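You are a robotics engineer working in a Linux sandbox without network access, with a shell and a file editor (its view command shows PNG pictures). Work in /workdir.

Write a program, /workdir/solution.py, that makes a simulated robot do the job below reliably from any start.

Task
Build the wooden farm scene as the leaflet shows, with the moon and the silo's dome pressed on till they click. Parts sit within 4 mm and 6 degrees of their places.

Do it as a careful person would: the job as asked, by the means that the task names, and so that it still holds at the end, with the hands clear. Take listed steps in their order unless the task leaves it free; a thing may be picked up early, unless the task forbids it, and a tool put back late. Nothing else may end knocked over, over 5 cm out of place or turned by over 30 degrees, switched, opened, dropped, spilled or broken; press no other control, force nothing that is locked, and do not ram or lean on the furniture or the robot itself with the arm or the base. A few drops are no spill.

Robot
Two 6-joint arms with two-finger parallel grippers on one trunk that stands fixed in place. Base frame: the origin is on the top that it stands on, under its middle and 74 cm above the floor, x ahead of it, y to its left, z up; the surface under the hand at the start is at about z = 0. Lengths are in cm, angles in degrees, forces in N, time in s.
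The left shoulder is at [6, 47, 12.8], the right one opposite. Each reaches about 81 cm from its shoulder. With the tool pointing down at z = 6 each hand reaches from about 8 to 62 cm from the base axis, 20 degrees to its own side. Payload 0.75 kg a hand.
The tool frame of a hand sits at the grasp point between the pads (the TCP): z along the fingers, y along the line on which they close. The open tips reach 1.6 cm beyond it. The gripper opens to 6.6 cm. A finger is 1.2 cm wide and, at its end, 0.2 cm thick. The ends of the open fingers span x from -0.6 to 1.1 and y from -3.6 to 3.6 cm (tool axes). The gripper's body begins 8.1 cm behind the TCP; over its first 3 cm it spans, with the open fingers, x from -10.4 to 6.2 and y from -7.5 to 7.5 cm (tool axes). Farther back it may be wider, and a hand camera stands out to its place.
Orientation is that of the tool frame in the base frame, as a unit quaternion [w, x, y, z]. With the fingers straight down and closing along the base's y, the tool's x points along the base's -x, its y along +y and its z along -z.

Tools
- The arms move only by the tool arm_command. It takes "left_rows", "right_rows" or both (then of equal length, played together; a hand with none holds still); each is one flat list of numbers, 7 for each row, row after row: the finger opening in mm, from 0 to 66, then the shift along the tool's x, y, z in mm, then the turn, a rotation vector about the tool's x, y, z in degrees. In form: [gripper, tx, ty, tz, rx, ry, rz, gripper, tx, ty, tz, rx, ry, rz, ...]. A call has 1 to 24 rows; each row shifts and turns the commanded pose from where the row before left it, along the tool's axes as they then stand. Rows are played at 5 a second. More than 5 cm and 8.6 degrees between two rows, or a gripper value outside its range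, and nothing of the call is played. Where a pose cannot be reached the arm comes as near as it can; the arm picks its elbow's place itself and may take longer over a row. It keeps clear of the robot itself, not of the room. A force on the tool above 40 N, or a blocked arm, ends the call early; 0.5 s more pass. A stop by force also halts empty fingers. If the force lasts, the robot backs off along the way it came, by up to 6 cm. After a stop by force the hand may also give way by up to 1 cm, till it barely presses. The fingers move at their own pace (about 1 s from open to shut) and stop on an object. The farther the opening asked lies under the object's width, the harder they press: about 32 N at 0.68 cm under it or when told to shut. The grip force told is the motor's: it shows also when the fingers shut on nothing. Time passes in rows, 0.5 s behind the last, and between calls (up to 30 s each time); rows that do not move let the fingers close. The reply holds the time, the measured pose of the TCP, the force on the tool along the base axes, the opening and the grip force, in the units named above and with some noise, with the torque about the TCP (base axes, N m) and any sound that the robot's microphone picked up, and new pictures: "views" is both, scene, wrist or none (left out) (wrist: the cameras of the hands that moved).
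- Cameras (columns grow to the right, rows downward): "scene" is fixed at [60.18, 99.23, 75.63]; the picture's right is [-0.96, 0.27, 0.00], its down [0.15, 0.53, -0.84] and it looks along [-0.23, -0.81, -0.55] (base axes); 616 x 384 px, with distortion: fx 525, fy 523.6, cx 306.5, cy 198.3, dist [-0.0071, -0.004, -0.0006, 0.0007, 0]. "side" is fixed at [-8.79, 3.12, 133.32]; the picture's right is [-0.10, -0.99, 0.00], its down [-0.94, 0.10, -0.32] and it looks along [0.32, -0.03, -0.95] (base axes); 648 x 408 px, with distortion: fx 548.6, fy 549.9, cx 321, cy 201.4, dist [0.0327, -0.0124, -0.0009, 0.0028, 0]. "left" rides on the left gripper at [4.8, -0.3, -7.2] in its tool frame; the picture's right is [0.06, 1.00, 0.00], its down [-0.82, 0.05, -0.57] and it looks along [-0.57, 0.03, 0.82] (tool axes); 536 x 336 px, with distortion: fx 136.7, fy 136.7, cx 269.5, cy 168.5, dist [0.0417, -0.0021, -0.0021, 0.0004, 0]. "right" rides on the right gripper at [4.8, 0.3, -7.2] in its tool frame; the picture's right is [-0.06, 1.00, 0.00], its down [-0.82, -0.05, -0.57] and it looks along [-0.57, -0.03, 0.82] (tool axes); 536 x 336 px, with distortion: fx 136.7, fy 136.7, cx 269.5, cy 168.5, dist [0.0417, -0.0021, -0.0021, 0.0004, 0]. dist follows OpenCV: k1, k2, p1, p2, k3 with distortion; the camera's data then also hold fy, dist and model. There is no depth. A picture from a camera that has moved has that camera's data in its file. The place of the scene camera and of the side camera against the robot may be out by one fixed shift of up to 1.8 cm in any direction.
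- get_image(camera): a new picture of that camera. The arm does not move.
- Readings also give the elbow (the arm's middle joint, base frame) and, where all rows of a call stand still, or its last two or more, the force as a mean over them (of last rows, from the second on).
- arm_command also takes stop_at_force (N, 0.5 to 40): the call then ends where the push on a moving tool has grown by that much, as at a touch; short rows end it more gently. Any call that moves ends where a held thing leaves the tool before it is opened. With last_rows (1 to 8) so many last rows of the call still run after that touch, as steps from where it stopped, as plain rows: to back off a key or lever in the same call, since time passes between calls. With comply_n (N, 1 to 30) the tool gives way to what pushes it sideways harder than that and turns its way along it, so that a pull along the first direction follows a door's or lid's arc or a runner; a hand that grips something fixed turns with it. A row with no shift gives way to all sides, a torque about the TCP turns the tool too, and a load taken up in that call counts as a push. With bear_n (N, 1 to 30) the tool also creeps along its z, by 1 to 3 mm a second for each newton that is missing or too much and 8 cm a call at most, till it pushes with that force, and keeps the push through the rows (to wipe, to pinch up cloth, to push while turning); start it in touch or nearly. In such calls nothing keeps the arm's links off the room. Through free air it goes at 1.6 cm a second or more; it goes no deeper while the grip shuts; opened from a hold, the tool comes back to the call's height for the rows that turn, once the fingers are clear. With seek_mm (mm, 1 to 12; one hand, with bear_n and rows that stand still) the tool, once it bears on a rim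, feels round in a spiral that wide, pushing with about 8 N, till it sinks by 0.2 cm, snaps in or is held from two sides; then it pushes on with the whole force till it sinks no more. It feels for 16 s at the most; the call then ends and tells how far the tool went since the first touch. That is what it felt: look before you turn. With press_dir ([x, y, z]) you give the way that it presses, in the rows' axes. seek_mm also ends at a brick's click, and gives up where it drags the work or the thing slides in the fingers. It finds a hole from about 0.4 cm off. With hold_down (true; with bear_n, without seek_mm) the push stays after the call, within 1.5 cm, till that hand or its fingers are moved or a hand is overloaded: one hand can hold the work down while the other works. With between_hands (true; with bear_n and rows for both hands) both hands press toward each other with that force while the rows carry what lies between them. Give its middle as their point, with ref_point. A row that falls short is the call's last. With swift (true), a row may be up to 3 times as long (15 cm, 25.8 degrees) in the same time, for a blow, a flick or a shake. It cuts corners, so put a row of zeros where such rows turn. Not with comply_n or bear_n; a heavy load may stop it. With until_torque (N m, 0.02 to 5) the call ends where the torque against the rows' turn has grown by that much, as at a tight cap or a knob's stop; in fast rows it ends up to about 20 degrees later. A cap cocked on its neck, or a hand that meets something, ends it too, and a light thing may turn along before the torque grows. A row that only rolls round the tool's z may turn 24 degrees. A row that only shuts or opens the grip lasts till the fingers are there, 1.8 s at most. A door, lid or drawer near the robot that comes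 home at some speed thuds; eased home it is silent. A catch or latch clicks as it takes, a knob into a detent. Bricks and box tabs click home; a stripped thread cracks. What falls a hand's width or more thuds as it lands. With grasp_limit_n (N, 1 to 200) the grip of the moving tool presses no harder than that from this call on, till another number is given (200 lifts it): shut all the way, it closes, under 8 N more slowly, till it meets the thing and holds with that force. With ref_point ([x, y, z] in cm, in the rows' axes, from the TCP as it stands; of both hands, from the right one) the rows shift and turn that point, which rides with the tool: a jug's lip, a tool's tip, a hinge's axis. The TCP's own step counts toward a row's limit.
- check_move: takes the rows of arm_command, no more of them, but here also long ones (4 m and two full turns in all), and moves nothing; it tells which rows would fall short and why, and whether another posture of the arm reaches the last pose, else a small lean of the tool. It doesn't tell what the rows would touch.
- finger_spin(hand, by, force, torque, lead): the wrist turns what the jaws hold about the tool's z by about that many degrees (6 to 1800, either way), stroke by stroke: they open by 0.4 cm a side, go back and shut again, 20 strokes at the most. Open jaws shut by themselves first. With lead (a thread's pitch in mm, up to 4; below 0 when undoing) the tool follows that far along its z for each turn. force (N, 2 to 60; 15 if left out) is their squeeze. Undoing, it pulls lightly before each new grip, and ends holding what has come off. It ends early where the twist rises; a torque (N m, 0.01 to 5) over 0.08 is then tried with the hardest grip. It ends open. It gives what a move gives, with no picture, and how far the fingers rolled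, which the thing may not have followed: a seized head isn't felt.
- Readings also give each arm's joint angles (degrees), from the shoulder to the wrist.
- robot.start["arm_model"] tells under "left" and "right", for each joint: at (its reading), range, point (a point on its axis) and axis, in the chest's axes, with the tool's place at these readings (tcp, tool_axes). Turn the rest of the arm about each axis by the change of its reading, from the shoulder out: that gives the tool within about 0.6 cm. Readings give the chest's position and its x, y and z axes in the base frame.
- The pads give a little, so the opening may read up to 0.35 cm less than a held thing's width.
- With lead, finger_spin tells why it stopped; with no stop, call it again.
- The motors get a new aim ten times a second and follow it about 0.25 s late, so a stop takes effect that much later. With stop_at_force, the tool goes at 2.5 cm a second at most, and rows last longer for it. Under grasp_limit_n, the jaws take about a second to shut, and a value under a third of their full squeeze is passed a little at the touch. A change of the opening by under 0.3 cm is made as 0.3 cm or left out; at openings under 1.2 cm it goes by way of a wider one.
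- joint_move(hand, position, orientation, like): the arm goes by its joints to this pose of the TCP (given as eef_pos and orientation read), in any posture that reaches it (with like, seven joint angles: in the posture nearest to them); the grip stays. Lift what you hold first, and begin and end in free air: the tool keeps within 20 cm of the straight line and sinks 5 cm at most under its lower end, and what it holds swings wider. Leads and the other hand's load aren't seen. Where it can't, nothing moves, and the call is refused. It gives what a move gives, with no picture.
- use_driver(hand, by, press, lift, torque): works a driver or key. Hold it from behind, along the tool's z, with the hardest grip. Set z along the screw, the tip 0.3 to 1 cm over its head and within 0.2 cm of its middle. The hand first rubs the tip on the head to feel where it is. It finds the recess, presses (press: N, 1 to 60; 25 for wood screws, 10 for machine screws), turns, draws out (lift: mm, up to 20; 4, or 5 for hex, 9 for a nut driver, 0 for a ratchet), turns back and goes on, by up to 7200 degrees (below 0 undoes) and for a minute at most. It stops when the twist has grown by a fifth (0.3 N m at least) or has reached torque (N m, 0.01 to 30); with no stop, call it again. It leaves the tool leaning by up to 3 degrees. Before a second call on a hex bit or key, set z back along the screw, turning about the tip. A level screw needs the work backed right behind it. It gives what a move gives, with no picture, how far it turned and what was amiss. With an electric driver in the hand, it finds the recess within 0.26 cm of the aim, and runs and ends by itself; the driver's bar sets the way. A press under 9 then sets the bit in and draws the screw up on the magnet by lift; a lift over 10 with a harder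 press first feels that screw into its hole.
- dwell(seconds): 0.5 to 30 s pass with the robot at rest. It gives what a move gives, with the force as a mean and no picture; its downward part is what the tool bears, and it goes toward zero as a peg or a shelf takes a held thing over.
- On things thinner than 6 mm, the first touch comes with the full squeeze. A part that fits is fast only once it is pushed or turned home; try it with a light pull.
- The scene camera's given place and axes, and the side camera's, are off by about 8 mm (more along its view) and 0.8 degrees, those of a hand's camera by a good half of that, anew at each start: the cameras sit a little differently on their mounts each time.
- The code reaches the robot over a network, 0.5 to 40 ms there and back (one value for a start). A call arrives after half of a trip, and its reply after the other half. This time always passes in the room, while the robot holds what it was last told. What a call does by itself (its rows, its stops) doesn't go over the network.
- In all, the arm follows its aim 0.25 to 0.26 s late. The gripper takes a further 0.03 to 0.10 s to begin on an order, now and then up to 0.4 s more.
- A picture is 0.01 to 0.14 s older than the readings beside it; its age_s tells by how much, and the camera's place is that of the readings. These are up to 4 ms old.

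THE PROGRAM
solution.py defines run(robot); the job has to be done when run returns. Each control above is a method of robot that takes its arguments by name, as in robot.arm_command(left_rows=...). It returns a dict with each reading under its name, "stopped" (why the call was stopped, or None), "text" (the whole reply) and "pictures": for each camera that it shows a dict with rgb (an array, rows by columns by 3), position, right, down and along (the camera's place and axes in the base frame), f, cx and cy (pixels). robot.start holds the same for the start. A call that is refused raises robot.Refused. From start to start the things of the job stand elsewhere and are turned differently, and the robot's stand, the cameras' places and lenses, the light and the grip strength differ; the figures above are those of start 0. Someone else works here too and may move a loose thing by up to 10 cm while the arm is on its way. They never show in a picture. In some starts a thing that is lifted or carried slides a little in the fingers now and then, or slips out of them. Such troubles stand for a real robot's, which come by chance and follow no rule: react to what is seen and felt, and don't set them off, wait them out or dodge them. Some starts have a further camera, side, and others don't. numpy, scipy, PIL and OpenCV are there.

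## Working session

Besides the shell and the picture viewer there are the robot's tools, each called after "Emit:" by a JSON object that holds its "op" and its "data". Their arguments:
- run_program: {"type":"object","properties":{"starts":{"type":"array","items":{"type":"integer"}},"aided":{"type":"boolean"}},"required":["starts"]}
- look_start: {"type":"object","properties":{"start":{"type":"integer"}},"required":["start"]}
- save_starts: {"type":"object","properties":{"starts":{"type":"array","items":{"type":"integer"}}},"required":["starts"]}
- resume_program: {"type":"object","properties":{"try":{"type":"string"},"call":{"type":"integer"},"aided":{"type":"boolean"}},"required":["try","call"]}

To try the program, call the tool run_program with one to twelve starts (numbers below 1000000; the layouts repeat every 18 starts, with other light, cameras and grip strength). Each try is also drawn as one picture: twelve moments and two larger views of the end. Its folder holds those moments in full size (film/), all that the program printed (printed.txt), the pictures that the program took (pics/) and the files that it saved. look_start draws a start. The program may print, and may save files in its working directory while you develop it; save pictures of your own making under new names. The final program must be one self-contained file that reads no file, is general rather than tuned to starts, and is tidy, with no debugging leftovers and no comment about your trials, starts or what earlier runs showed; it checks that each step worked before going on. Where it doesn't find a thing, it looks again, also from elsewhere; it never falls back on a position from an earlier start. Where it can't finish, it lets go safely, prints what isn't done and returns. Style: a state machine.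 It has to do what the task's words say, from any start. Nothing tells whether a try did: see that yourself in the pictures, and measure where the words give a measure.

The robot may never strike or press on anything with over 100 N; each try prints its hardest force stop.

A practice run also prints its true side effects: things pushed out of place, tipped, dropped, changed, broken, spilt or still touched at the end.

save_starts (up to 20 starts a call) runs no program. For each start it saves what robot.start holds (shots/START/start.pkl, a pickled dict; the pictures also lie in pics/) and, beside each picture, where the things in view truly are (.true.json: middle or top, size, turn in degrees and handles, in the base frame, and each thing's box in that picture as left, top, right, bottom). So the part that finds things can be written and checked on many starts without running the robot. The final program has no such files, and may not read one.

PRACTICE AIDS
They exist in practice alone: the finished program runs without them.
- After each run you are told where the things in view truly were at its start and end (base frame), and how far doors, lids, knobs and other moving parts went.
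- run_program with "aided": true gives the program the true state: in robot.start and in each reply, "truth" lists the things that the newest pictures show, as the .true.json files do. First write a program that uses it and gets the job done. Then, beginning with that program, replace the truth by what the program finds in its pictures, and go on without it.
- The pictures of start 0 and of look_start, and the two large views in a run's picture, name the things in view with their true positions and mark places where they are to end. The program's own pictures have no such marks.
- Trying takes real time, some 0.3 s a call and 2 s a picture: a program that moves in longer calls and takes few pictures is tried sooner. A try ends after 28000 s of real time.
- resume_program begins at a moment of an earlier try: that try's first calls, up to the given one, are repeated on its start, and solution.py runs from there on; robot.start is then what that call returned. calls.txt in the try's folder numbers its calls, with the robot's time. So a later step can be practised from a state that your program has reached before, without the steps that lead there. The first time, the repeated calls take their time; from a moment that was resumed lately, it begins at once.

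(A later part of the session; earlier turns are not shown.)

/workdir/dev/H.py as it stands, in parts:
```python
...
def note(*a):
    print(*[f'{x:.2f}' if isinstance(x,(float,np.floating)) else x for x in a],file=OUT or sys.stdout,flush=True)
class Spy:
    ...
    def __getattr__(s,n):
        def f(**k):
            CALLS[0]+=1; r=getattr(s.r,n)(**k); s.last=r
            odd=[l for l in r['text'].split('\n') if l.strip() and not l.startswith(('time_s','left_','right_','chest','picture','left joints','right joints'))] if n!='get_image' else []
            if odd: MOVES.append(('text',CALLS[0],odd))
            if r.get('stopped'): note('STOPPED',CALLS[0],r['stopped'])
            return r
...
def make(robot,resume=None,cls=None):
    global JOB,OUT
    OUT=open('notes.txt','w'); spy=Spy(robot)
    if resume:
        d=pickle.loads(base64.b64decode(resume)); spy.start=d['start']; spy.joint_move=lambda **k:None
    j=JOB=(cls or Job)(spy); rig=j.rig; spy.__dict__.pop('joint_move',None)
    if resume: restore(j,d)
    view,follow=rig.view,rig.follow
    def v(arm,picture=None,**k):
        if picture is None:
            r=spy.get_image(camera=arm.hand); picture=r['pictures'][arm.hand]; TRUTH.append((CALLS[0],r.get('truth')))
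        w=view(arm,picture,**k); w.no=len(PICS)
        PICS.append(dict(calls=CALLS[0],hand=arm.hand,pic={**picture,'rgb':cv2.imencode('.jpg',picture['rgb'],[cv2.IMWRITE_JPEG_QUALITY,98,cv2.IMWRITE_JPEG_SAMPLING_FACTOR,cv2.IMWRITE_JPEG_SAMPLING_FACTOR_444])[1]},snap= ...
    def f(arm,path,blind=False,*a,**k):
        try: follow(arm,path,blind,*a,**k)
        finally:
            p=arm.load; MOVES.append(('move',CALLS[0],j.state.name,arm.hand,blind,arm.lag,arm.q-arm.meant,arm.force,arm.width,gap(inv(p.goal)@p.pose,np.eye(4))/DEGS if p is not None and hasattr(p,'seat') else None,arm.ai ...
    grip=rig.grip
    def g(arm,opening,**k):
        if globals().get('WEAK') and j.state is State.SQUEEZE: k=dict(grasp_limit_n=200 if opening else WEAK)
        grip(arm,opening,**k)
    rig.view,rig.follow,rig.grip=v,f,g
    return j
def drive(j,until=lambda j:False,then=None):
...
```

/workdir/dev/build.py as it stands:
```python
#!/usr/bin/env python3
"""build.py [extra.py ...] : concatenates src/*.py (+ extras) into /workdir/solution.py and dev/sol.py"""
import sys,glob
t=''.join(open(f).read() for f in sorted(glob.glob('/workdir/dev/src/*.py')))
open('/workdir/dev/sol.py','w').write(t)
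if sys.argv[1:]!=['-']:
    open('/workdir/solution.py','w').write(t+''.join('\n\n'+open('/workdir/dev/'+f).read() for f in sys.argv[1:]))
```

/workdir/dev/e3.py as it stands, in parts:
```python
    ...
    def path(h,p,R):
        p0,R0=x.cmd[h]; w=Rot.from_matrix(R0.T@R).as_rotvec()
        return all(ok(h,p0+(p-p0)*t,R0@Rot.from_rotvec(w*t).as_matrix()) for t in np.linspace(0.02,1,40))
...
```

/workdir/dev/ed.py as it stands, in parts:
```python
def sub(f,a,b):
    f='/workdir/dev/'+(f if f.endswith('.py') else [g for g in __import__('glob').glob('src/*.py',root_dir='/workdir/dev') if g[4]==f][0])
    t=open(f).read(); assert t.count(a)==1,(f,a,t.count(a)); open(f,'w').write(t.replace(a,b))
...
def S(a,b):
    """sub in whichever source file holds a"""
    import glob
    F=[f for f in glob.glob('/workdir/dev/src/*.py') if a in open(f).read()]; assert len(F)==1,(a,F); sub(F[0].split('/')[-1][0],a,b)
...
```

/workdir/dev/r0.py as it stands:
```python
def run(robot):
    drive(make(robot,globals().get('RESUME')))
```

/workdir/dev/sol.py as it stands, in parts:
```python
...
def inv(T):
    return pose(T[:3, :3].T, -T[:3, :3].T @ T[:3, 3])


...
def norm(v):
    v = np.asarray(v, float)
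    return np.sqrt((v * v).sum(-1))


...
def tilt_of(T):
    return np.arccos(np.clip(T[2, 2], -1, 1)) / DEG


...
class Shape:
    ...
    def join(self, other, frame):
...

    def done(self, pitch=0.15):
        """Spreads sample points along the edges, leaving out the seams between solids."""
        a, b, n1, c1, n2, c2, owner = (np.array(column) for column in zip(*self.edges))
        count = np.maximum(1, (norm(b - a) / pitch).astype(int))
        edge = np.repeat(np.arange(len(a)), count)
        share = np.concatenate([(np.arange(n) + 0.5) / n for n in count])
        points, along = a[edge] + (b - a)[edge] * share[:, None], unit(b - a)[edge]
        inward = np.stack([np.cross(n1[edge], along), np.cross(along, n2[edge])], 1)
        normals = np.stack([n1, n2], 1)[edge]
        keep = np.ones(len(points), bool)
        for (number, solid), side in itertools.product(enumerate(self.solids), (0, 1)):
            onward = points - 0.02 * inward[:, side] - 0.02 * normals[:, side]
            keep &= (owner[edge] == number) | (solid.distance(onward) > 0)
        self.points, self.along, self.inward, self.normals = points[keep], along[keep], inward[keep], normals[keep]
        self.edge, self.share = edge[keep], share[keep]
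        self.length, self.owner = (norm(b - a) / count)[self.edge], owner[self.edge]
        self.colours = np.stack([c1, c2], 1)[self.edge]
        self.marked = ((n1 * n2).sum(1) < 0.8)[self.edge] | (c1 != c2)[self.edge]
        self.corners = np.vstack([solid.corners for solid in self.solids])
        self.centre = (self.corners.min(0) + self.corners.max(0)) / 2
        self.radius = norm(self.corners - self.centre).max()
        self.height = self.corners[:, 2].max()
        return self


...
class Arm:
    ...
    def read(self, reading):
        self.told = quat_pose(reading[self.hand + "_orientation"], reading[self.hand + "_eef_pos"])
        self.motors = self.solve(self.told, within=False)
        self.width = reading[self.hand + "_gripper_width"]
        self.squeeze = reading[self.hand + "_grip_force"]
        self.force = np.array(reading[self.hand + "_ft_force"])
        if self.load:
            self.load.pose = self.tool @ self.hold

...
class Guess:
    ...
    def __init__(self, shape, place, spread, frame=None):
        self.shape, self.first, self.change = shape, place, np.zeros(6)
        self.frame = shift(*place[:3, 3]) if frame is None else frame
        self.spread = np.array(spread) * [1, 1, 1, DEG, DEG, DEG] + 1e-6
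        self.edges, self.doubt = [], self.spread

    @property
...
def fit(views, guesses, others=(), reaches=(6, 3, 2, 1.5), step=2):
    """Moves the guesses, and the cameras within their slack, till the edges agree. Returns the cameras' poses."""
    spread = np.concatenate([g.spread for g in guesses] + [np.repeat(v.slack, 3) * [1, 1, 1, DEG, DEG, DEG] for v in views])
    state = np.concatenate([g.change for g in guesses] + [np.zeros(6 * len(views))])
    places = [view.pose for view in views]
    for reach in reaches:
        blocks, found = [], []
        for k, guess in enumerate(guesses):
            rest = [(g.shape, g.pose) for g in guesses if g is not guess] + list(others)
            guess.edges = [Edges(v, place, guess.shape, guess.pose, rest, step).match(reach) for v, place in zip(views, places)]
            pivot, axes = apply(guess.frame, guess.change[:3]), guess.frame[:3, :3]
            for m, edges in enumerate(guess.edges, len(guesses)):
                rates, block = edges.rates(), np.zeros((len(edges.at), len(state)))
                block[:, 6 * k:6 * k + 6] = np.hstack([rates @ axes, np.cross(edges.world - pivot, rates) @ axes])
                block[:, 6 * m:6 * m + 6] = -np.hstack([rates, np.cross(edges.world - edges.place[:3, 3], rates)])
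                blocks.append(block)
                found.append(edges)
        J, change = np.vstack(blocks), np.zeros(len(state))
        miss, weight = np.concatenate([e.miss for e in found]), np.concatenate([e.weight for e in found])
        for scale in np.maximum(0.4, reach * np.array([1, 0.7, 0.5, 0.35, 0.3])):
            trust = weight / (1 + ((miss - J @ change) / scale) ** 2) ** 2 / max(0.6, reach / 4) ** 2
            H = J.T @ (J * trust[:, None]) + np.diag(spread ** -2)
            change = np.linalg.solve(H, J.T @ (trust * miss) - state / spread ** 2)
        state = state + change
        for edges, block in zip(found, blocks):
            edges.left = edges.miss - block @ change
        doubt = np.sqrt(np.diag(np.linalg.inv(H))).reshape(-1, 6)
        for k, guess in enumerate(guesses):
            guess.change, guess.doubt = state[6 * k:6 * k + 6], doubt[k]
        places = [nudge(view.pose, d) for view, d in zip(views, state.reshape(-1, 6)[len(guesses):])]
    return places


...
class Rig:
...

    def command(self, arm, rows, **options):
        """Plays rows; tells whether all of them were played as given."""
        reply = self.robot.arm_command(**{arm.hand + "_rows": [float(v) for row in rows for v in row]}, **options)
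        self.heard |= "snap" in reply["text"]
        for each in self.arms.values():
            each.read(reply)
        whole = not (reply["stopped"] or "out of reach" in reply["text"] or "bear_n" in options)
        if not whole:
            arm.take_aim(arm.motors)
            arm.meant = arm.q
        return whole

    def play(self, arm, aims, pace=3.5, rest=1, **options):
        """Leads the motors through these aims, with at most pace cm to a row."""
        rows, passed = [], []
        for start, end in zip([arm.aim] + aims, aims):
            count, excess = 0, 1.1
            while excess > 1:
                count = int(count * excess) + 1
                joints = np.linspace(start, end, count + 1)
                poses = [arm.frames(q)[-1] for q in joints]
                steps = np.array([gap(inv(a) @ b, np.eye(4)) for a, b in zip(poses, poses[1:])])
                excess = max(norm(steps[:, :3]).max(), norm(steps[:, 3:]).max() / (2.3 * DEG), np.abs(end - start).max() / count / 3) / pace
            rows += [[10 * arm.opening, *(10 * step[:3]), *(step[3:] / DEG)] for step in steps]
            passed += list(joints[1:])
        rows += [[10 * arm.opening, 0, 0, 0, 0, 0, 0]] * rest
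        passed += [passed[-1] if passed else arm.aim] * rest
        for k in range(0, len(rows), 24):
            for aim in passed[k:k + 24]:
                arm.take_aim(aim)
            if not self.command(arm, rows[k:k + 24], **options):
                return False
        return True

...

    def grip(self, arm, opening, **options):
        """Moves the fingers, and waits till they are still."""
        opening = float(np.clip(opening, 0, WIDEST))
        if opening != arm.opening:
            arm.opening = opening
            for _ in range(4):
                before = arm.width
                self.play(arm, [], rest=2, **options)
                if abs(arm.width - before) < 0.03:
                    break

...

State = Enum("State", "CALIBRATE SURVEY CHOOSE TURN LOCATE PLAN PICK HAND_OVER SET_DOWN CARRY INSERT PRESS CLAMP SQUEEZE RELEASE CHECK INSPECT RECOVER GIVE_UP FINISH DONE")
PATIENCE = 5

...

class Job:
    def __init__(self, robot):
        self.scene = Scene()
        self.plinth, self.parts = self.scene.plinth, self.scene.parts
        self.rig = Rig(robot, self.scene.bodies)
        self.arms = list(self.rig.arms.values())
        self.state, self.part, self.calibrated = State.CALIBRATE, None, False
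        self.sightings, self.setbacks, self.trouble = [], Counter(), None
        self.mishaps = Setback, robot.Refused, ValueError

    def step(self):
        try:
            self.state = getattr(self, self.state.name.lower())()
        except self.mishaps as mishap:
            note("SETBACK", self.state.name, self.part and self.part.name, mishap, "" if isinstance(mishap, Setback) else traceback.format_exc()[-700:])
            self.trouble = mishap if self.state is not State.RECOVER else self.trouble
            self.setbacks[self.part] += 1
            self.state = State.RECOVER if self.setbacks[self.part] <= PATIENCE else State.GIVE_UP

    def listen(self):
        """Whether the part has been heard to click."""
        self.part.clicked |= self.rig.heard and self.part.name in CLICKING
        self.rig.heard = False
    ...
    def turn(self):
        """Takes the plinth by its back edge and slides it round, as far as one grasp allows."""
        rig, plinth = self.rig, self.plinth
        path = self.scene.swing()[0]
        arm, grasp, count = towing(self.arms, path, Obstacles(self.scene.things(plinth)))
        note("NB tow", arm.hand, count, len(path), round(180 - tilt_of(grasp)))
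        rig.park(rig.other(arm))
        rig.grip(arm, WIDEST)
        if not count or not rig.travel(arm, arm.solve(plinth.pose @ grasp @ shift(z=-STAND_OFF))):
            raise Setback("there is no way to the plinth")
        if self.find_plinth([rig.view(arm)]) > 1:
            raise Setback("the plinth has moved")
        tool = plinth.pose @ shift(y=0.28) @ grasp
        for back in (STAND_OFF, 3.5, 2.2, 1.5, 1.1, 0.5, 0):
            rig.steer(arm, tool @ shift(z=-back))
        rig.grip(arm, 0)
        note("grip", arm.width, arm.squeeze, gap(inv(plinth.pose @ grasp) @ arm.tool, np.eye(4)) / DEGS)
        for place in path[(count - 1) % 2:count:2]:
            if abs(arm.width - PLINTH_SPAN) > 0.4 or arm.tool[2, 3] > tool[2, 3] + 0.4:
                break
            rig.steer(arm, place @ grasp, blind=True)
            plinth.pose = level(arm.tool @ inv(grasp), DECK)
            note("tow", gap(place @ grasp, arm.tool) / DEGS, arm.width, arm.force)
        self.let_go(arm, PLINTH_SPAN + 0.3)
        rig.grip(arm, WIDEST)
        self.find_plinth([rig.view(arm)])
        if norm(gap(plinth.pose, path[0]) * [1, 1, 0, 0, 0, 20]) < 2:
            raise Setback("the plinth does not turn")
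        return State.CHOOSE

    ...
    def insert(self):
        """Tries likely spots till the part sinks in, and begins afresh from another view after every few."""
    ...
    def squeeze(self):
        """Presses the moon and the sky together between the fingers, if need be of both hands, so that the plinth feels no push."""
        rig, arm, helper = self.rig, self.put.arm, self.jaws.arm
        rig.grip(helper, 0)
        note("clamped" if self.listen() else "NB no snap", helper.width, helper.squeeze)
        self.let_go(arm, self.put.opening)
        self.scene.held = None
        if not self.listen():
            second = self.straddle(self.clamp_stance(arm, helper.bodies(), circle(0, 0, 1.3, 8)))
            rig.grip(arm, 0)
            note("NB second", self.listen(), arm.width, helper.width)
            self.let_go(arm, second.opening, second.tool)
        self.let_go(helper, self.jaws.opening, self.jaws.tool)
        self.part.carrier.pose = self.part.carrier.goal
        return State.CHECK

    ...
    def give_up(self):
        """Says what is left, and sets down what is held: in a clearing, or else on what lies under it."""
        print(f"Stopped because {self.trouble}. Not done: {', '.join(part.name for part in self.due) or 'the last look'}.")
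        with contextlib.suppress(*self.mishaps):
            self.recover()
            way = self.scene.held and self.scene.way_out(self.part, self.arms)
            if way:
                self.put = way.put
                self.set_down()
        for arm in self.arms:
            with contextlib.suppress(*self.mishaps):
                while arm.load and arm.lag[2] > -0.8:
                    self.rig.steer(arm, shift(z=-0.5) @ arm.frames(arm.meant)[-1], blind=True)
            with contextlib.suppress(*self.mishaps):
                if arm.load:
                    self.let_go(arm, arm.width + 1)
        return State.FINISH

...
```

```bash
cd /workdir/dev; cat x.py; cat ed.py; cat b; cat w; time python3 x.py | tail -60
```

```text
from ana import *
import collections
D=collections.defaultdict(list)
for f in sorted(glob.glob('bench/*.pkl')):
    L=Log.__new__(Log); vars(L).update(pickle.load(open(f,'rb'))); L.j=None
    V=[L.view(k) for k in range(len(L.pics))]; j=L.job(L.snaps[1]); S=j.scene; o=[]
    for n,T in L.P.items():
        if n in RACK: continue
        p=j.parts[n]; p.pose=T; near=showing(V,p.centre,S.things(p))
        g=Guess(p.shape,T,(1,1,.3,4,4,15)); _fit(near,[g],S.things(p),(3,2,1.5)) if 0 else fit(near,[g],S.things(p),(3,2,1.5))
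        t=np.vstack([sample(e.view.tone,(e.at[m]+(e.at[m].mean(0)-e.at[m])*.35)[None])[0] for e in g.edges for m in [e.outline&(e.before==p.colour)] if m.any()])
        D[p.colour].append((f[6:-4],t,g.quality,resemblance(g,p.colour)))
pickle.dump(D,open('col2.pkl','wb'))
for c,v in D.items():
    M=np.array([np.median(t,0) for _,t,_,_ in v]); A=np.vstack([t for _,t,_,_ in v]); q=np.percentile(A,[16,50,84],axis=0)
    print(c,COLOURS[c],'| med',q[1],'sd',(q[2]-q[0])/2,'runs',M.min(0),M.max(0),'res',np.sort([r for *_,r in v])[:4])
def sub(f,a,b):
    f='/workdir/dev/'+(f if f.endswith('.py') else [g for g in __import__('glob').glob('src/*.py',root_dir='/workdir/dev') if g[4]==f][0])
    t=open(f).read(); assert t.count(a)==1,(f,a,t.count(a)); open(f,'w').write(t.replace(a,b))
def redef(f,name,new):
    """replaces def/class `name` (first match, any indent) by new text"""
    import re
    f='/workdir/dev/'+(f if f.endswith('.py') else [g for g in __import__('glob').glob('src/*.py',root_dir='/workdir/dev') if g[4]==f][0])
    L=open(f).read().split('\n'); I=[i for i,l in enumerate(L) if re.match(r'\s*(def|class) %s\b'%name,l)]; assert len(I)==1,(name,I); i=I[0]
    ind=len(L[i])-len(L[i].lstrip()); j=i+1
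    while j<len(L) and (not L[j].strip() or len(L[j])-len(L[j].lstrip())>ind): j+=1
    if new:
        while not L[j-1].strip(): j-=1
    open(f,'w').write('\n'.join(L[:i]+(new.strip('\n').split('\n') if new else [])+L[j:]))
def S(a,b):
    """sub in whichever source file holds a"""
    import glob
    F=[f for f in glob.glob('/workdir/dev/src/*.py') if a in open(f).read()]; assert len(F)==1,(a,F); sub(F[0].split('/')[-1][0],a,b)
def D(name,new):
    import glob,re
    F=[f for f in glob.glob('/workdir/dev/src/*.py') if re.search(r'(?m)^\s*(def|class) %s\b'%name,open(f).read())]; assert len(F)==1,(name,F); redef(F[0].split('/')[-1][0],name,new)
#!/usr/bin/env python3
import sys,glob,re
for d in sorted(glob.glob('/workdir/runs/%s*'%(sys.argv[1] if sys.argv[1:] else sorted(glob.glob('/workdir/runs/*'))[-1].split('/')[-1][:3]))):
    o=[];h=0
    try: T=open(d+'/notes.txt').read().split('\n')
    except OSError: continue
    for l in T:
        w=l.replace('[',' ').replace(']',' ').split()
        if not w: continue
        if w[0]=='==': part=' '.join(w[2:-4]); sh=''.join(x[0] for x in part.split())+part[-1]*('f' in part) if ' ' in part else part[:3]; call=w[-3]
        if w[0]=='found' and float(w[2 if w[2][0] in '0-' else 3])<.6: o.append('?'+' '.join(w[1:]))
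        if w[0]=='plan': pl=w[1][0]+w[2][0]*(w[1]!=w[2]); o+=[sh+':aside']*(w[3]=='True')
        if w[0]=='hop': h+=1
        if w[0]=='CHECK': o.append(f'{sh}:{pl}{h}'+(f'({w[1]} {w[-2]} {w[-1]})' if float(w[1])<.45 or float(w[-2])>.2 or float(w[-1])>3 else '')); h=0
        if w[0] in('SETBACK','SKIP','STOPPED','NB'): o.append(f'<{call} '+' '.join(w[w[0]=='SETBACK':])[:70]+'>')
        if re.match(r'\w*(Error|Exception)',l): o.append('!!'+l[:150])
    print(d.split('/')[-1],*o,'calls',call)
#!/usr/bin/env python3
import sys,glob,re
a=sys.argv[1:]; d=sorted(glob.glob('/workdir/runs/%s*'%a[0]))[-1]; lo,hi=int(a[1]),int(a[2]); ex=a[3] if a[3:] else 'stick|pq'; W=int(a[4]) if a[4:] else 130; c=0
for l in open(d+'/notes.txt').read().split('\n'):
    if l.startswith('=='): c=int(l.split()[-3]); l=' '.join(l.split()[:-2])
    if lo<=c<=hi and l.strip() and not re.match(ex,l): print(re.sub(r'\s+',' ',l).replace('[ ','[').replace(' ]',']')[:W])
cream ((5.33, 0.04, -0.14), (0.25, 0.05, 0.07)) | med [ 5.4   0.05 -0.1 ] sd [0.16 0.02 0.03] runs [ 5.1  -0.01 -0.13] [ 5.57  0.08 -0.05] res [0.61 0.66 0.68 0.7 ]
white ((5.1, 0.07, -0.16), (0.3, 0.05, 0.07)) | med [ 5.13  0.09 -0.13] sd [0.31 0.04 0.05] runs [ 4.93  0.07 -0.16] [ 5.41  0.12 -0.07] res [0.66 0.71 0.71 0.74]
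grey ((4.62, 0.04, -0.07), (0.33, 0.05, 0.07)) | med [ 4.69  0.08 -0.07] sd [0.34 0.04 0.06] runs [ 4.29  0.05 -0.16] [ 5.16  0.13 -0.02] res [0.73 0.73 0.74 0.74]
red ((4.35, 1.0, -0.3), (0.4, 0.19, 0.12)) | med [ 4.36  0.99 -0.3 ] sd [0.39 0.18 0.08] runs [ 4.04  0.92 -0.34] [ 4.67  1.04 -0.22] res [0.72 0.74 0.76 0.77]
slate ((4.2, 0.02, -0.03), (0.22, 0.04, 0.06)) | med [4.22 0.04 0.01] sd [0.23 0.03 0.04] runs [ 3.97  0.01 -0.03] [4.56 0.07 0.06] res [0.52 0.63 0.63 0.67]
teal ((4.3, -0.87, 0.0), (0.35, 0.3, 0.08)) | med [ 4.45 -0.69  0.01] sd [0.3  0.12 0.04] runs [ 4.28 -0.77 -0.03] [ 4.86 -0.52  0.06] res [0.81 0.83 0.85 0.86]
maroon ((4.27, 0.63, -0.33), (0.35, 0.11, 0.11)) | med [ 4.32  0.67 -0.29] sd [0.27 0.09 0.08] runs [ 4.09  0.61 -0.34] [ 4.52  0.72 -0.21] res [0.76 0.81 0.82 0.82]
pine ((3.97, -0.48, -0.45), (0.3, 0.18, 0.1)) | med [ 3.91 -0.32 -0.41] sd [0.24 0.14 0.05] runs [ 3.69 -0.41 -0.46] [ 4.22 -0.16 -0.38] res [0.68 0.71 0.73 0.73]
fir ((3.95, -0.46, -0.72), (0.27, 0.14, 0.14)) | med [ 4.04 -0.41 -0.68] sd [0.22 0.12 0.06] runs [ 3.65 -0.54 -0.74] [ 4.43 -0.22 -0.55] res [0.3  0.55 0.63 0.67]
orange ((4.45, 0.75, -0.85), (0.3, 0.14, 0.18)) | med [ 4.44  0.76 -0.8 ] sd [0.26 0.06 0.13] runs [ 4.24  0.65 -0.86] [ 4.82  0.78 -0.63] res [0.56 0.73 0.78 0.78]
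real	0m11.591s
user	0m13.826s
sys	0m0.132s
```

```bash
cd /workdir/dev; python3 - <<'E'
from ed import *
S('"slate": ((4.2, 0.02, -0.03), (0.22, 0.04, 0.06))','"slate": ((4.27, 0.04, 0.0), (0.27, 0.045, 0.06))')
S('"grey": ((4.62, 0.04, -0.07), (0.33, 0.05, 0.07))','"grey": ((4.68, 0.06, -0.07), (0.35, 0.055, 0.07))')
S('"teal": ((4.3, -0.87, 0.0), (0.35, 0.3, 0.08))','"teal": ((4.42, -0.78, 0.0), (0.35, 0.28, 0.08))')
S('"pine": ((3.97, -0.48, -0.45), (0.3, 0.18, 0.1))','"pine": ((3.95, -0.42, -0.43), (0.3, 0.18, 0.1))')
S('"cream": ((5.33, 0.04, -0.14), (0.25, 0.05, 0.07))','"cream": ((5.36, 0.04, -0.12), (0.25, 0.05, 0.07))')
S('"white": ((5.1, 0.07, -0.16), (0.3, 0.05, 0.07))','"white": ((5.1, 0.08, -0.15), (0.3, 0.05, 0.07))')
S('"fir": ((3.95, -0.46, -0.72), (0.27, 0.14, 0.14))','"fir": ((4.0, -0.43, -0.7), (0.27, 0.15, 0.14))')
E
python3 build.py -; python3 x.py; python3 - <<'E'
import pickle,numpy as np
D=pickle.load(open('/workdir/dev/col2.pkl','rb'))
for c,v in D.items():
    for f,t,q,r in v:
        if r<0.66: print(c,f,np.median(t,0).round(2),round(q,2),round(r,2))
E
```

```text
cream ((5.36, 0.04, -0.12), (0.25, 0.05, 0.07)) | med [ 5.4   0.05 -0.1 ] sd [0.16 0.02 0.03] runs [ 5.1  -0.01 -0.13] [ 5.57  0.08 -0.05] res [0.61 0.67 0.68 0.7 ]
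white ((5.1, 0.08, -0.15), (0.3, 0.05, 0.07)) | med [ 5.13  0.09 -0.13] sd [0.31 0.04 0.05] runs [ 4.94  0.07 -0.16] [ 5.41  0.12 -0.07] res [0.66 0.71 0.71 0.74]
grey ((4.68, 0.06, -0.07), (0.35, 0.055, 0.07)) | med [ 4.69  0.08 -0.07] sd [0.34 0.04 0.06] runs [ 4.29  0.05 -0.16] [ 5.16  0.13 -0.02] res [0.73 0.74 0.75 0.75]
red ((4.35, 1.0, -0.3), (0.4, 0.19, 0.12)) | med [ 4.36  0.99 -0.3 ] sd [0.39 0.18 0.08] runs [ 4.04  0.92 -0.34] [ 4.67  1.04 -0.22] res [0.72 0.74 0.76 0.77]
slate ((4.27, 0.04, 0.0), (0.27, 0.045, 0.06)) | med [4.22 0.04 0.01] sd [0.23 0.03 0.04] runs [ 3.97  0.01 -0.03] [4.56 0.07 0.06] res [0.65 0.66 0.68 0.72]
teal ((4.42, -0.78, 0.0), (0.35, 0.28, 0.08)) | med [ 4.45 -0.69  0.01] sd [0.3  0.12 0.04] runs [ 4.28 -0.77 -0.03] [ 4.86 -0.52  0.06] res [0.83 0.85 0.88 0.9 ]
maroon ((4.27, 0.63, -0.33), (0.35, 0.11, 0.11)) | med [ 4.32  0.67 -0.29] sd [0.27 0.09 0.08] runs [ 4.09  0.61 -0.34] [ 4.52  0.72 -0.21] res [0.76 0.81 0.82 0.82]
pine ((3.95, -0.42, -0.43), (0.3, 0.18, 0.1)) | med [ 3.91 -0.32 -0.41] sd [0.24 0.14 0.05] runs [ 3.69 -0.41 -0.46] [ 4.22 -0.16 -0.38] res [0.73 0.74 0.76 0.77]
fir ((4.0, -0.43, -0.7), (0.27, 0.15, 0.14)) | med [ 4.04 -0.41 -0.68] sd [0.22 0.12 0.06] runs [ 3.65 -0.54 -0.74] [ 4.43 -0.23 -0.55] res [0.31 0.61 0.7  0.72]
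orange ((4.45, 0.75, -0.85), (0.3, 0.14, 0.18)) | med [ 4.44  0.76 -0.8 ] sd [0.26 0.06 0.13] runs [ 4.24  0.65 -0.86] [ 4.82  0.78 -0.63] res [0.56 0.73 0.78 0.78]
cream 034_start61 [ 5.1   0.07 -0.08] 0.62 0.61
white 036_start72 [ 5.13  0.1  -0.12] 0.74 0.66
slate 036_start73 [4.56 0.06 0.01] 0.68 0.65
fir 036_start72 [ 4.35 -0.29 -0.64] 0.38 0.31
fir 036_start72 [ 4.43 -0.23 -0.55] 0.76 0.61
orange 036_start72 [ 4.82  0.65 -0.63] 0.65 0.56
```

```bash
cd /workdir/dev; for w in 'cover(' '\.doubt' '\.share' '\.height' '\.edge\b' '\.squeeze' '\.faces' '\.paints' 'options' '\.force' '\.told' 'given_mount' 'DEGS' 'traceback' '\.first' '\.flips' 'functools' 'namedtuple' '\.length' '\.marked' 'PLINTH_GRIPS' '\.calibrated' '\.special'; do echo "$w: $(grep -v 'note(' sol.py | grep -c -- "$w")"; done; grep -n 'note(' sol.py | grep -v '^[0-9]*: *note(' ; grep -l 'cover(' *.py; python3 -m pyflakes --version; python3 -m pycodestyle --version; python3 -m vulture --version; ls ../shots | head -30; ls ../runs | tail -30; df -h /workdir | tail -1
```

```text
cover(: 3
\.doubt: 2
\.share: 1
\.height: 1
\.edge\b: 4
\.squeeze: 1
\.faces: 3
\.paints: 3
options: 25
\.force: 2
\.told: 3
given_mount: 2
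DEGS: 0
traceback: 0
\.first: 3
\.flips: 2
functools: 2
namedtuple: 3
\.length: 2
\.marked: 2
PLINTH_GRIPS: 2
\.calibrated: 4
\.special: 3
1259:        if not path: note("NB hard route", arm.hand)
o2.py
o3.py
o4.py
sol.py
0
1
10
11
12
13
14
15
16
17
2
3
4
5
6
7
8
9
033_start62
034_start57
034_start61
034_start63
034_start64
034_start65
034_start66
034_start67
034_start68
034_start69
034_start70
034_start71
035_start57
035_start65
035_start68
036_start72
036_start73
036_start74
036_start75
036_start76
036_start77
036_start78
036_start79
036_start80
037_start72
038_start75
038_start76
038_start78
039_start73
039_start76
/dev/vda        252G  3.9G   78G   5% /
python3.13: No module named pyflakes
python3.13: No module named pycodestyle
python3.13: No module named vulture
```

```bash
cd /workdir; ls shots/0 shots/0/pics; python3 -c "
import json
d=json.load(open('shots/0/pics/000_scene.true.json'))
print(json.dumps(d)[:2500])"
```

```text
shots/0:
pics
start.pkl

shots/0/pics:
000_left.json
000_left.png
000_left.true.json
000_right.json
000_right.png
000_right.true.json
000_scene.json
000_scene.png
000_scene.true.json
000_side.json
000_side.png
000_side.true.json
{"time_s": 0.0, "things": [{"name": "farm plinth", "centre": [30.0, -2.0, 2.5], "size": [24.0, 18.4, 3.7], "yaw": -90.0, "tilt": 0, "foot_top_z": [0.6, 4.3], "box": [263, 177, 365, 252]}, {"name": "night sky panel", "centre": [46.6, 25.0, 8.4], "size": [21.0, 15.5, 1.3], "yaw": -90.0, "tilt": 90, "foot_top_z": [0.6, 16.1], "box": [251, 222, 281, 343]}, {"name": "wide hill", "centre": [39.5, 25.0, 5.3], "size": [21.0, 0.6, 9.4], "yaw": -90.0, "tilt": 0, "foot_top_z": [0.6, 10.0], "box": [288, 237, 322, 334]}, {"name": "dark green hill", "centre": [33.0, 31.5, 3.7], "size": [10.0, 0.6, 6.1], "yaw": -90.0, "tilt": 0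, "foot_top_z": [0.6, 6.7], "box": [337, 287, 358, 331]}, {"name": "ploughed hill", "centre": [33.0, 18.5, 3.4], "size": [10.0, 0.6, 5.5], "yaw": -90.0, "tilt": 0, "foot_top_z": [0.6, 6.1], "box": [317, 238, 334, 284]}, {"name": "picket fence", "centre": [26.5, 31.0, 2.6], "size": [6.0, 0.6, 4.0], "yaw": -90.0, "tilt": 0, "foot_top_z": [0.6, 4.6], "box": [370, 284, 385, 313]}, {"name": "picket fence", "centre": [26.5, 20.0, 2.6], "size": [6.0, 0.6, 4.0], "yaw": -90.0, "tilt": 0, "foot_top_z": [0.6, 4.6], "box": [351, 250, 363, 276]}, {"name": "wooden cow", "centre": [20.0, 25.4, 3.0], "size": [4.3, 0.6, 4.7], "yaw": -90.0, "tilt": 0, "foot_top_z": [0.6, 5.3], "box": [390, 261, 403, 281]}, {"name": "tall fir", "centre": [46.6, -12.7, 5.0], "size": [2.3, 2.3, 8.8], "yaw": 48.0, "tilt": 0, "foot_top_z": [0.6, 9.4], "box": [230, 173, 240, 204]}, {"name": "short fir", "centre": [42.6, -41.9, 4.0], "size": [2.3, 2.3, 6.8], "yaw": 111.0, "tilt": 0, "foot_top_z": [0.6, 7.4], "box": [227, 128, 235, 150]}, {"name": "short fir", "centre": [33.8, -35.8, 4.0], "size": [2.3, 2.3, 6.8], "yaw": 10.0, "tilt": 0, "foot_top_z": [0.6, 7.4], "box": [261, 134, 269, 155]}, {"name": "autumn tree", "centre": [52.7, -31.8, 1.1], "size": [2.8, 2.8, 5.4], "yaw": 115.0, "tilt": 76, "foot_top_z": [-1.4, 3.5], "box": [193, 163, 212, 173]}, {"name": "wooden barn", "centre": [44.3, -1.8, 2.8], "size": [5.0, 3.6, 4.4], "yaw": -126.0, "tilt": 0, "foot_top_z": [0.6, 5.0], "box": [241, 207, 265, 233]}, {"name": "barn roof", "centre": [28.0, -22.0, 2.1], "size": [5.6, 4.0, 2.9], "yaw": -90.0, "tilt": 0, "foot_top_z": [0.6, 3.5], "box": [287, 164, 307, 181]}, {"name": "wooden house", "centre": [41.1, -24.8, 3.0], "size": [4.2, 3.2, 4.8], "yaw": -169.0, "tilt": 0, "foot_top_z": [0.6, 5.4], "box": [238, 160, 257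, 182]}, {"name": "house roof", "centre": [22.0, -30.6, 2.1], "size": [4.8, 3.
```

```bash
cd /workdir/dev; cp -r src /tmp/src_before_cleanup; python3 - <<'E'
from ed import *
D('cover','')
S('''        self.edges, self.doubt = [], self.spread
''','''        self.edges = []
''')
S('''        doubt = np.sqrt(np.diag(np.linalg.inv(H))).reshape(-1, 6)
        for k, guess in enumerate(guesses):
            guess.change, guess.doubt = state[6 * k:6 * k + 6], doubt[k]
''','''        for k, guess in enumerate(guesses):
            guess.change = state[6 * k:6 * k + 6]
''')
S('''        self.edge, self.share = edge[keep], share[keep]
        self.length, self.owner = (norm(b - a) / count)[self.edge], owner[self.edge]
        self.colours = np.stack([c1, c2], 1)[self.edge]
        self.marked = ((n1 * n2).sum(1) < 0.8)[self.edge] | (c1 != c2)[self.edge]
''','''        edge = edge[keep]
        self.length, self.owner, self.colours = (norm(b - a) / count)[edge], owner[edge], np.stack([c1, c2], 1)[edge]
        self.marked = (((n1 * n2).sum(1) < 0.8) | (c1 != c2))[edge]
''')
S('''        self.height = self.corners[:, 2].max()
''','')
S('''        self.squeeze = reading[self.hand + "_grip_force"]
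''','')
t=open('src/h_job.py').read().replace(' arm.squeeze,','').replace(', helper.squeeze)',')'); open('src/h_job.py','w').write(t)
S('def command(self, arm, rows, **options):','def command(self, arm, rows):')
S('for v in row]}, **options)','for v in row]})')
S(' in reply["text"] or "bear_n" in options)',' in reply["text"])')
S('def play(self, arm, aims, pace=3.5, rest=1, **options):','def play(self, arm, aims, pace=3.5, rest=1):')
S('rows[k:k + 24], **options):','rows[k:k + 24]):')
S('def grip(self, arm, opening, **options):','def grip(self, arm, opening):')
S('rest=2, **options)','rest=2)')
sub('H.py','''    grip=rig.grip
    def g(arm,opening,**k):
        if globals().get('WEAK') and j.state is State.SQUEEZE: k=dict(grasp_limit_n=200 if opening else WEAK)
        grip(arm,opening,**k)
    rig.view,rig.follow,rig.grip=v,f,g
''','''    rig.view,rig.follow=v,f
''')
sub('H.py','''            CALLS[0]+=1; r=''','''            if globals().get('WEAK') and n=='arm_command' and JOB.state is State.SQUEEZE: k['grasp_limit_n']=200 if list(k.values())[0][0] else WEAK
            CALLS[0]+=1; r=''')
S('''State = Enum("State", "CALIBRATE SURVEY CHOOSE TURN LOCATE PLAN PICK HAND_OVER SET_DOWN CARRY INSERT PRESS CLAMP SQUEEZE RELEASE CHECK INSPECT RECOVER GIVE_UP FINISH DONE")
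''','''State = Enum("State", """CALIBRATE SURVEY CHOOSE TURN LOCATE PLAN PICK HAND_OVER SET_DOWN CARRY INSERT RELEASE PRESS
                         CLAMP SQUEEZE CHECK INSPECT RECOVER GIVE_UP FINISH DONE""")
''')
S('''class Job:
    def __init__(self, robot):
''','''class Job:
    """The state machine: each state is the method of that name, which returns the next state.

    CALIBRATE, SURVEY                   find the arms' true joint angles, the plinth and the parts
    CHOOSE, TURN                        name the next part; first slide the plinth round to face the robot
    LOCATE, PLAN, PICK                  measure the part, choose the hands and take it
    HAND_OVER, SET_DOWN                 change the grasp, where none serves both to take and to put
    CARRY, INSERT, RELEASE, CHECK       seat it and look whether it sits right
    CLAMP, SQUEEZE                      put on the moon and make it click; PRESS makes the dome click
    INSPECT, FINISH                     look over the whole scene and park the arms
    RECOVER, GIVE_UP                    follow a step that did not work
    """

    def __init__(self, robot):
''')
S('''        self.mishaps = Setback, robot.Refused, ValueError
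''','''        self.views, self.viewer, self.last_seen, self.taken_from = [], None, None, None
        self.way = self.take = self.put = self.spin = self.jaws = None
''')
t=open('src/h_job.py').read().replace('except self.mishaps as mishap','except Exception as mishap').replace('suppress(*self.mishaps)','suppress(Exception)')
t+='''

def run(robot):
    job = Job(robot)
    while job.state is not State.DONE:
        job.step()
'''
open('src/h_job.py','w').write(t)
open('build.py','w').write('''#!/usr/bin/env python3
"""build.py [extra.py ...] : concatenates src/*.py (+ extras) into /workdir/solution.py and dev/sol.py; no extras = final (notes stripped)"""
import sys,glob,re
t=''.join(open(f).read() for f in sorted(glob.glob('/workdir/dev/src/*.py')))
open('/workdir/dev/sol.py','w').write(t)
final=re.sub(r'(?m)^ *(if [^\\n]*: )?note\\(.*\\n','',t); compile(final,'final','exec'); assert 'note(' not in final
open('/workdir/dev/final.py','w').write(final)
if sys.argv[1:]!=['-']:
    open('/workdir/solution.py','w').write(t+''.join('\\n\\n'+open('/workdir/dev/'+f).read() for f in sys.argv[1:]) if sys.argv[1:] else final)
''')
E
python3 build.py H.py r0.py; sed -n '/^def sample/,+3p' sol.py; grep -n -B4 '^def sample' sol.py; tail -c 300 src/h_job.py; python3 - <<'E'
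import ast,collections,re
t=open('/workdir/dev/final.py').read(); T=ast.parse(t)
st=collections.Counter(); ld=collections.Counter()
for n in ast.walk(T):
    if isinstance(n,ast.Attribute): (st if isinstance(n.ctx,ast.Store) else ld)[n.attr]+=1
    if isinstance(n,ast.Name): (st if isinstance(n.ctx,ast.Store) else ld)[n.id]+=1
    if isinstance(n,(ast.FunctionDef,ast.ClassDef)): st[n.name]+=1
    if isinstance(n,ast.arg): st[n.arg]+=1
print('unused',[k for k in st if not ld[k]])
import builtins
for f in ast.walk(T):
    if isinstance(f,ast.FunctionDef):
        s={n.id for n in ast.walk(f) if isinstance(n,ast.Name) and isinstance(n.ctx,ast.Store)}|{a.arg for a in f.args.args}; l={n.id for n in ast.walk(f) if isinstance(n,ast.Name) and isinstance(n.ctx,ast.Load)}
        if s-l-{'_'}: print(f.name,s-l-{'_'})
print('undefined',{n.id for n in ast.walk(T) if isinstance(n,ast.Name) and not st[n.id] and not hasattr(builtins,n.id)})
print(len(t.split('\n')),sorted(map(len,t.split('\n')))[-10:])
E
```

```text
def sample(image, pixels):
    return cv2.remap(image, np.float32(pixels), None, cv2.INTER_CUBIC, borderMode=cv2.BORDER_REPLICATE)


758-
759-    def inside(self, pixels, border=4):
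760-        return ((pixels > border) & (pixels < self.size - 1 - border)).all(-1)
761-
762:def sample(image, pixels):
th + 1)
        return State.FINISH

    def finish(self):
        for arm in 2 * self.arms:
                self.rig.park(arm)
        return State.DONE


def run(robot):
    job = Job(robot)
    while job.state is not State.DONE:
        job.step()
unused ['run', 'survey', 'choose', 'locate', 'plan', 'pick', 'hand_over', 'carry', 'press', 'squeeze', 'release', 'check', 'inspect', 'give_up', 'finish', '_']
identify {'place'}
undefined {'cv2', 'ConvexHull', 'contextlib', 'namedtuple', 'dijkstra', 'Counter', 'functools', 'np', 'least_squares', 'Enum', 'itertools', 'mishap'}
2313 [138, 139, 139, 140, 140, 142, 143, 143, 143, 143]
```

```bash
cd /workdir/dev; python3 - <<'E'
from ed import *
S('''.all(-1)

def sample(''','''.all(-1)


def sample(''')
S('''            merit, place = found[part]
            if part not in fresh:''','''            if part not in fresh:''')
S('''            elif merit < least:
                break
            else:
                note("found", part.name, merit, len(views), place[:3, 3], round(tilt_of(place)))
''','''            elif found[part][0] < least:
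                break
            else:
                note("found", part.name, found[part][0], len(views), found[part][1][:3, 3], round(tilt_of(found[part][1])))
''')
S('''        scene, rig = self.scene, self.rig
        patches = [''','''        """Looks at the plinth from many sides with both hands; where no picture shows it, they look across the table for it."""
        scene, rig = self.scene, self.rig
        patches = [''')
E
python3 build.py H.py r0.py; python3 -c "import sys; sys.path.insert(0,'/workdir'); import solution; print('ok')"
```

```text
ok
```

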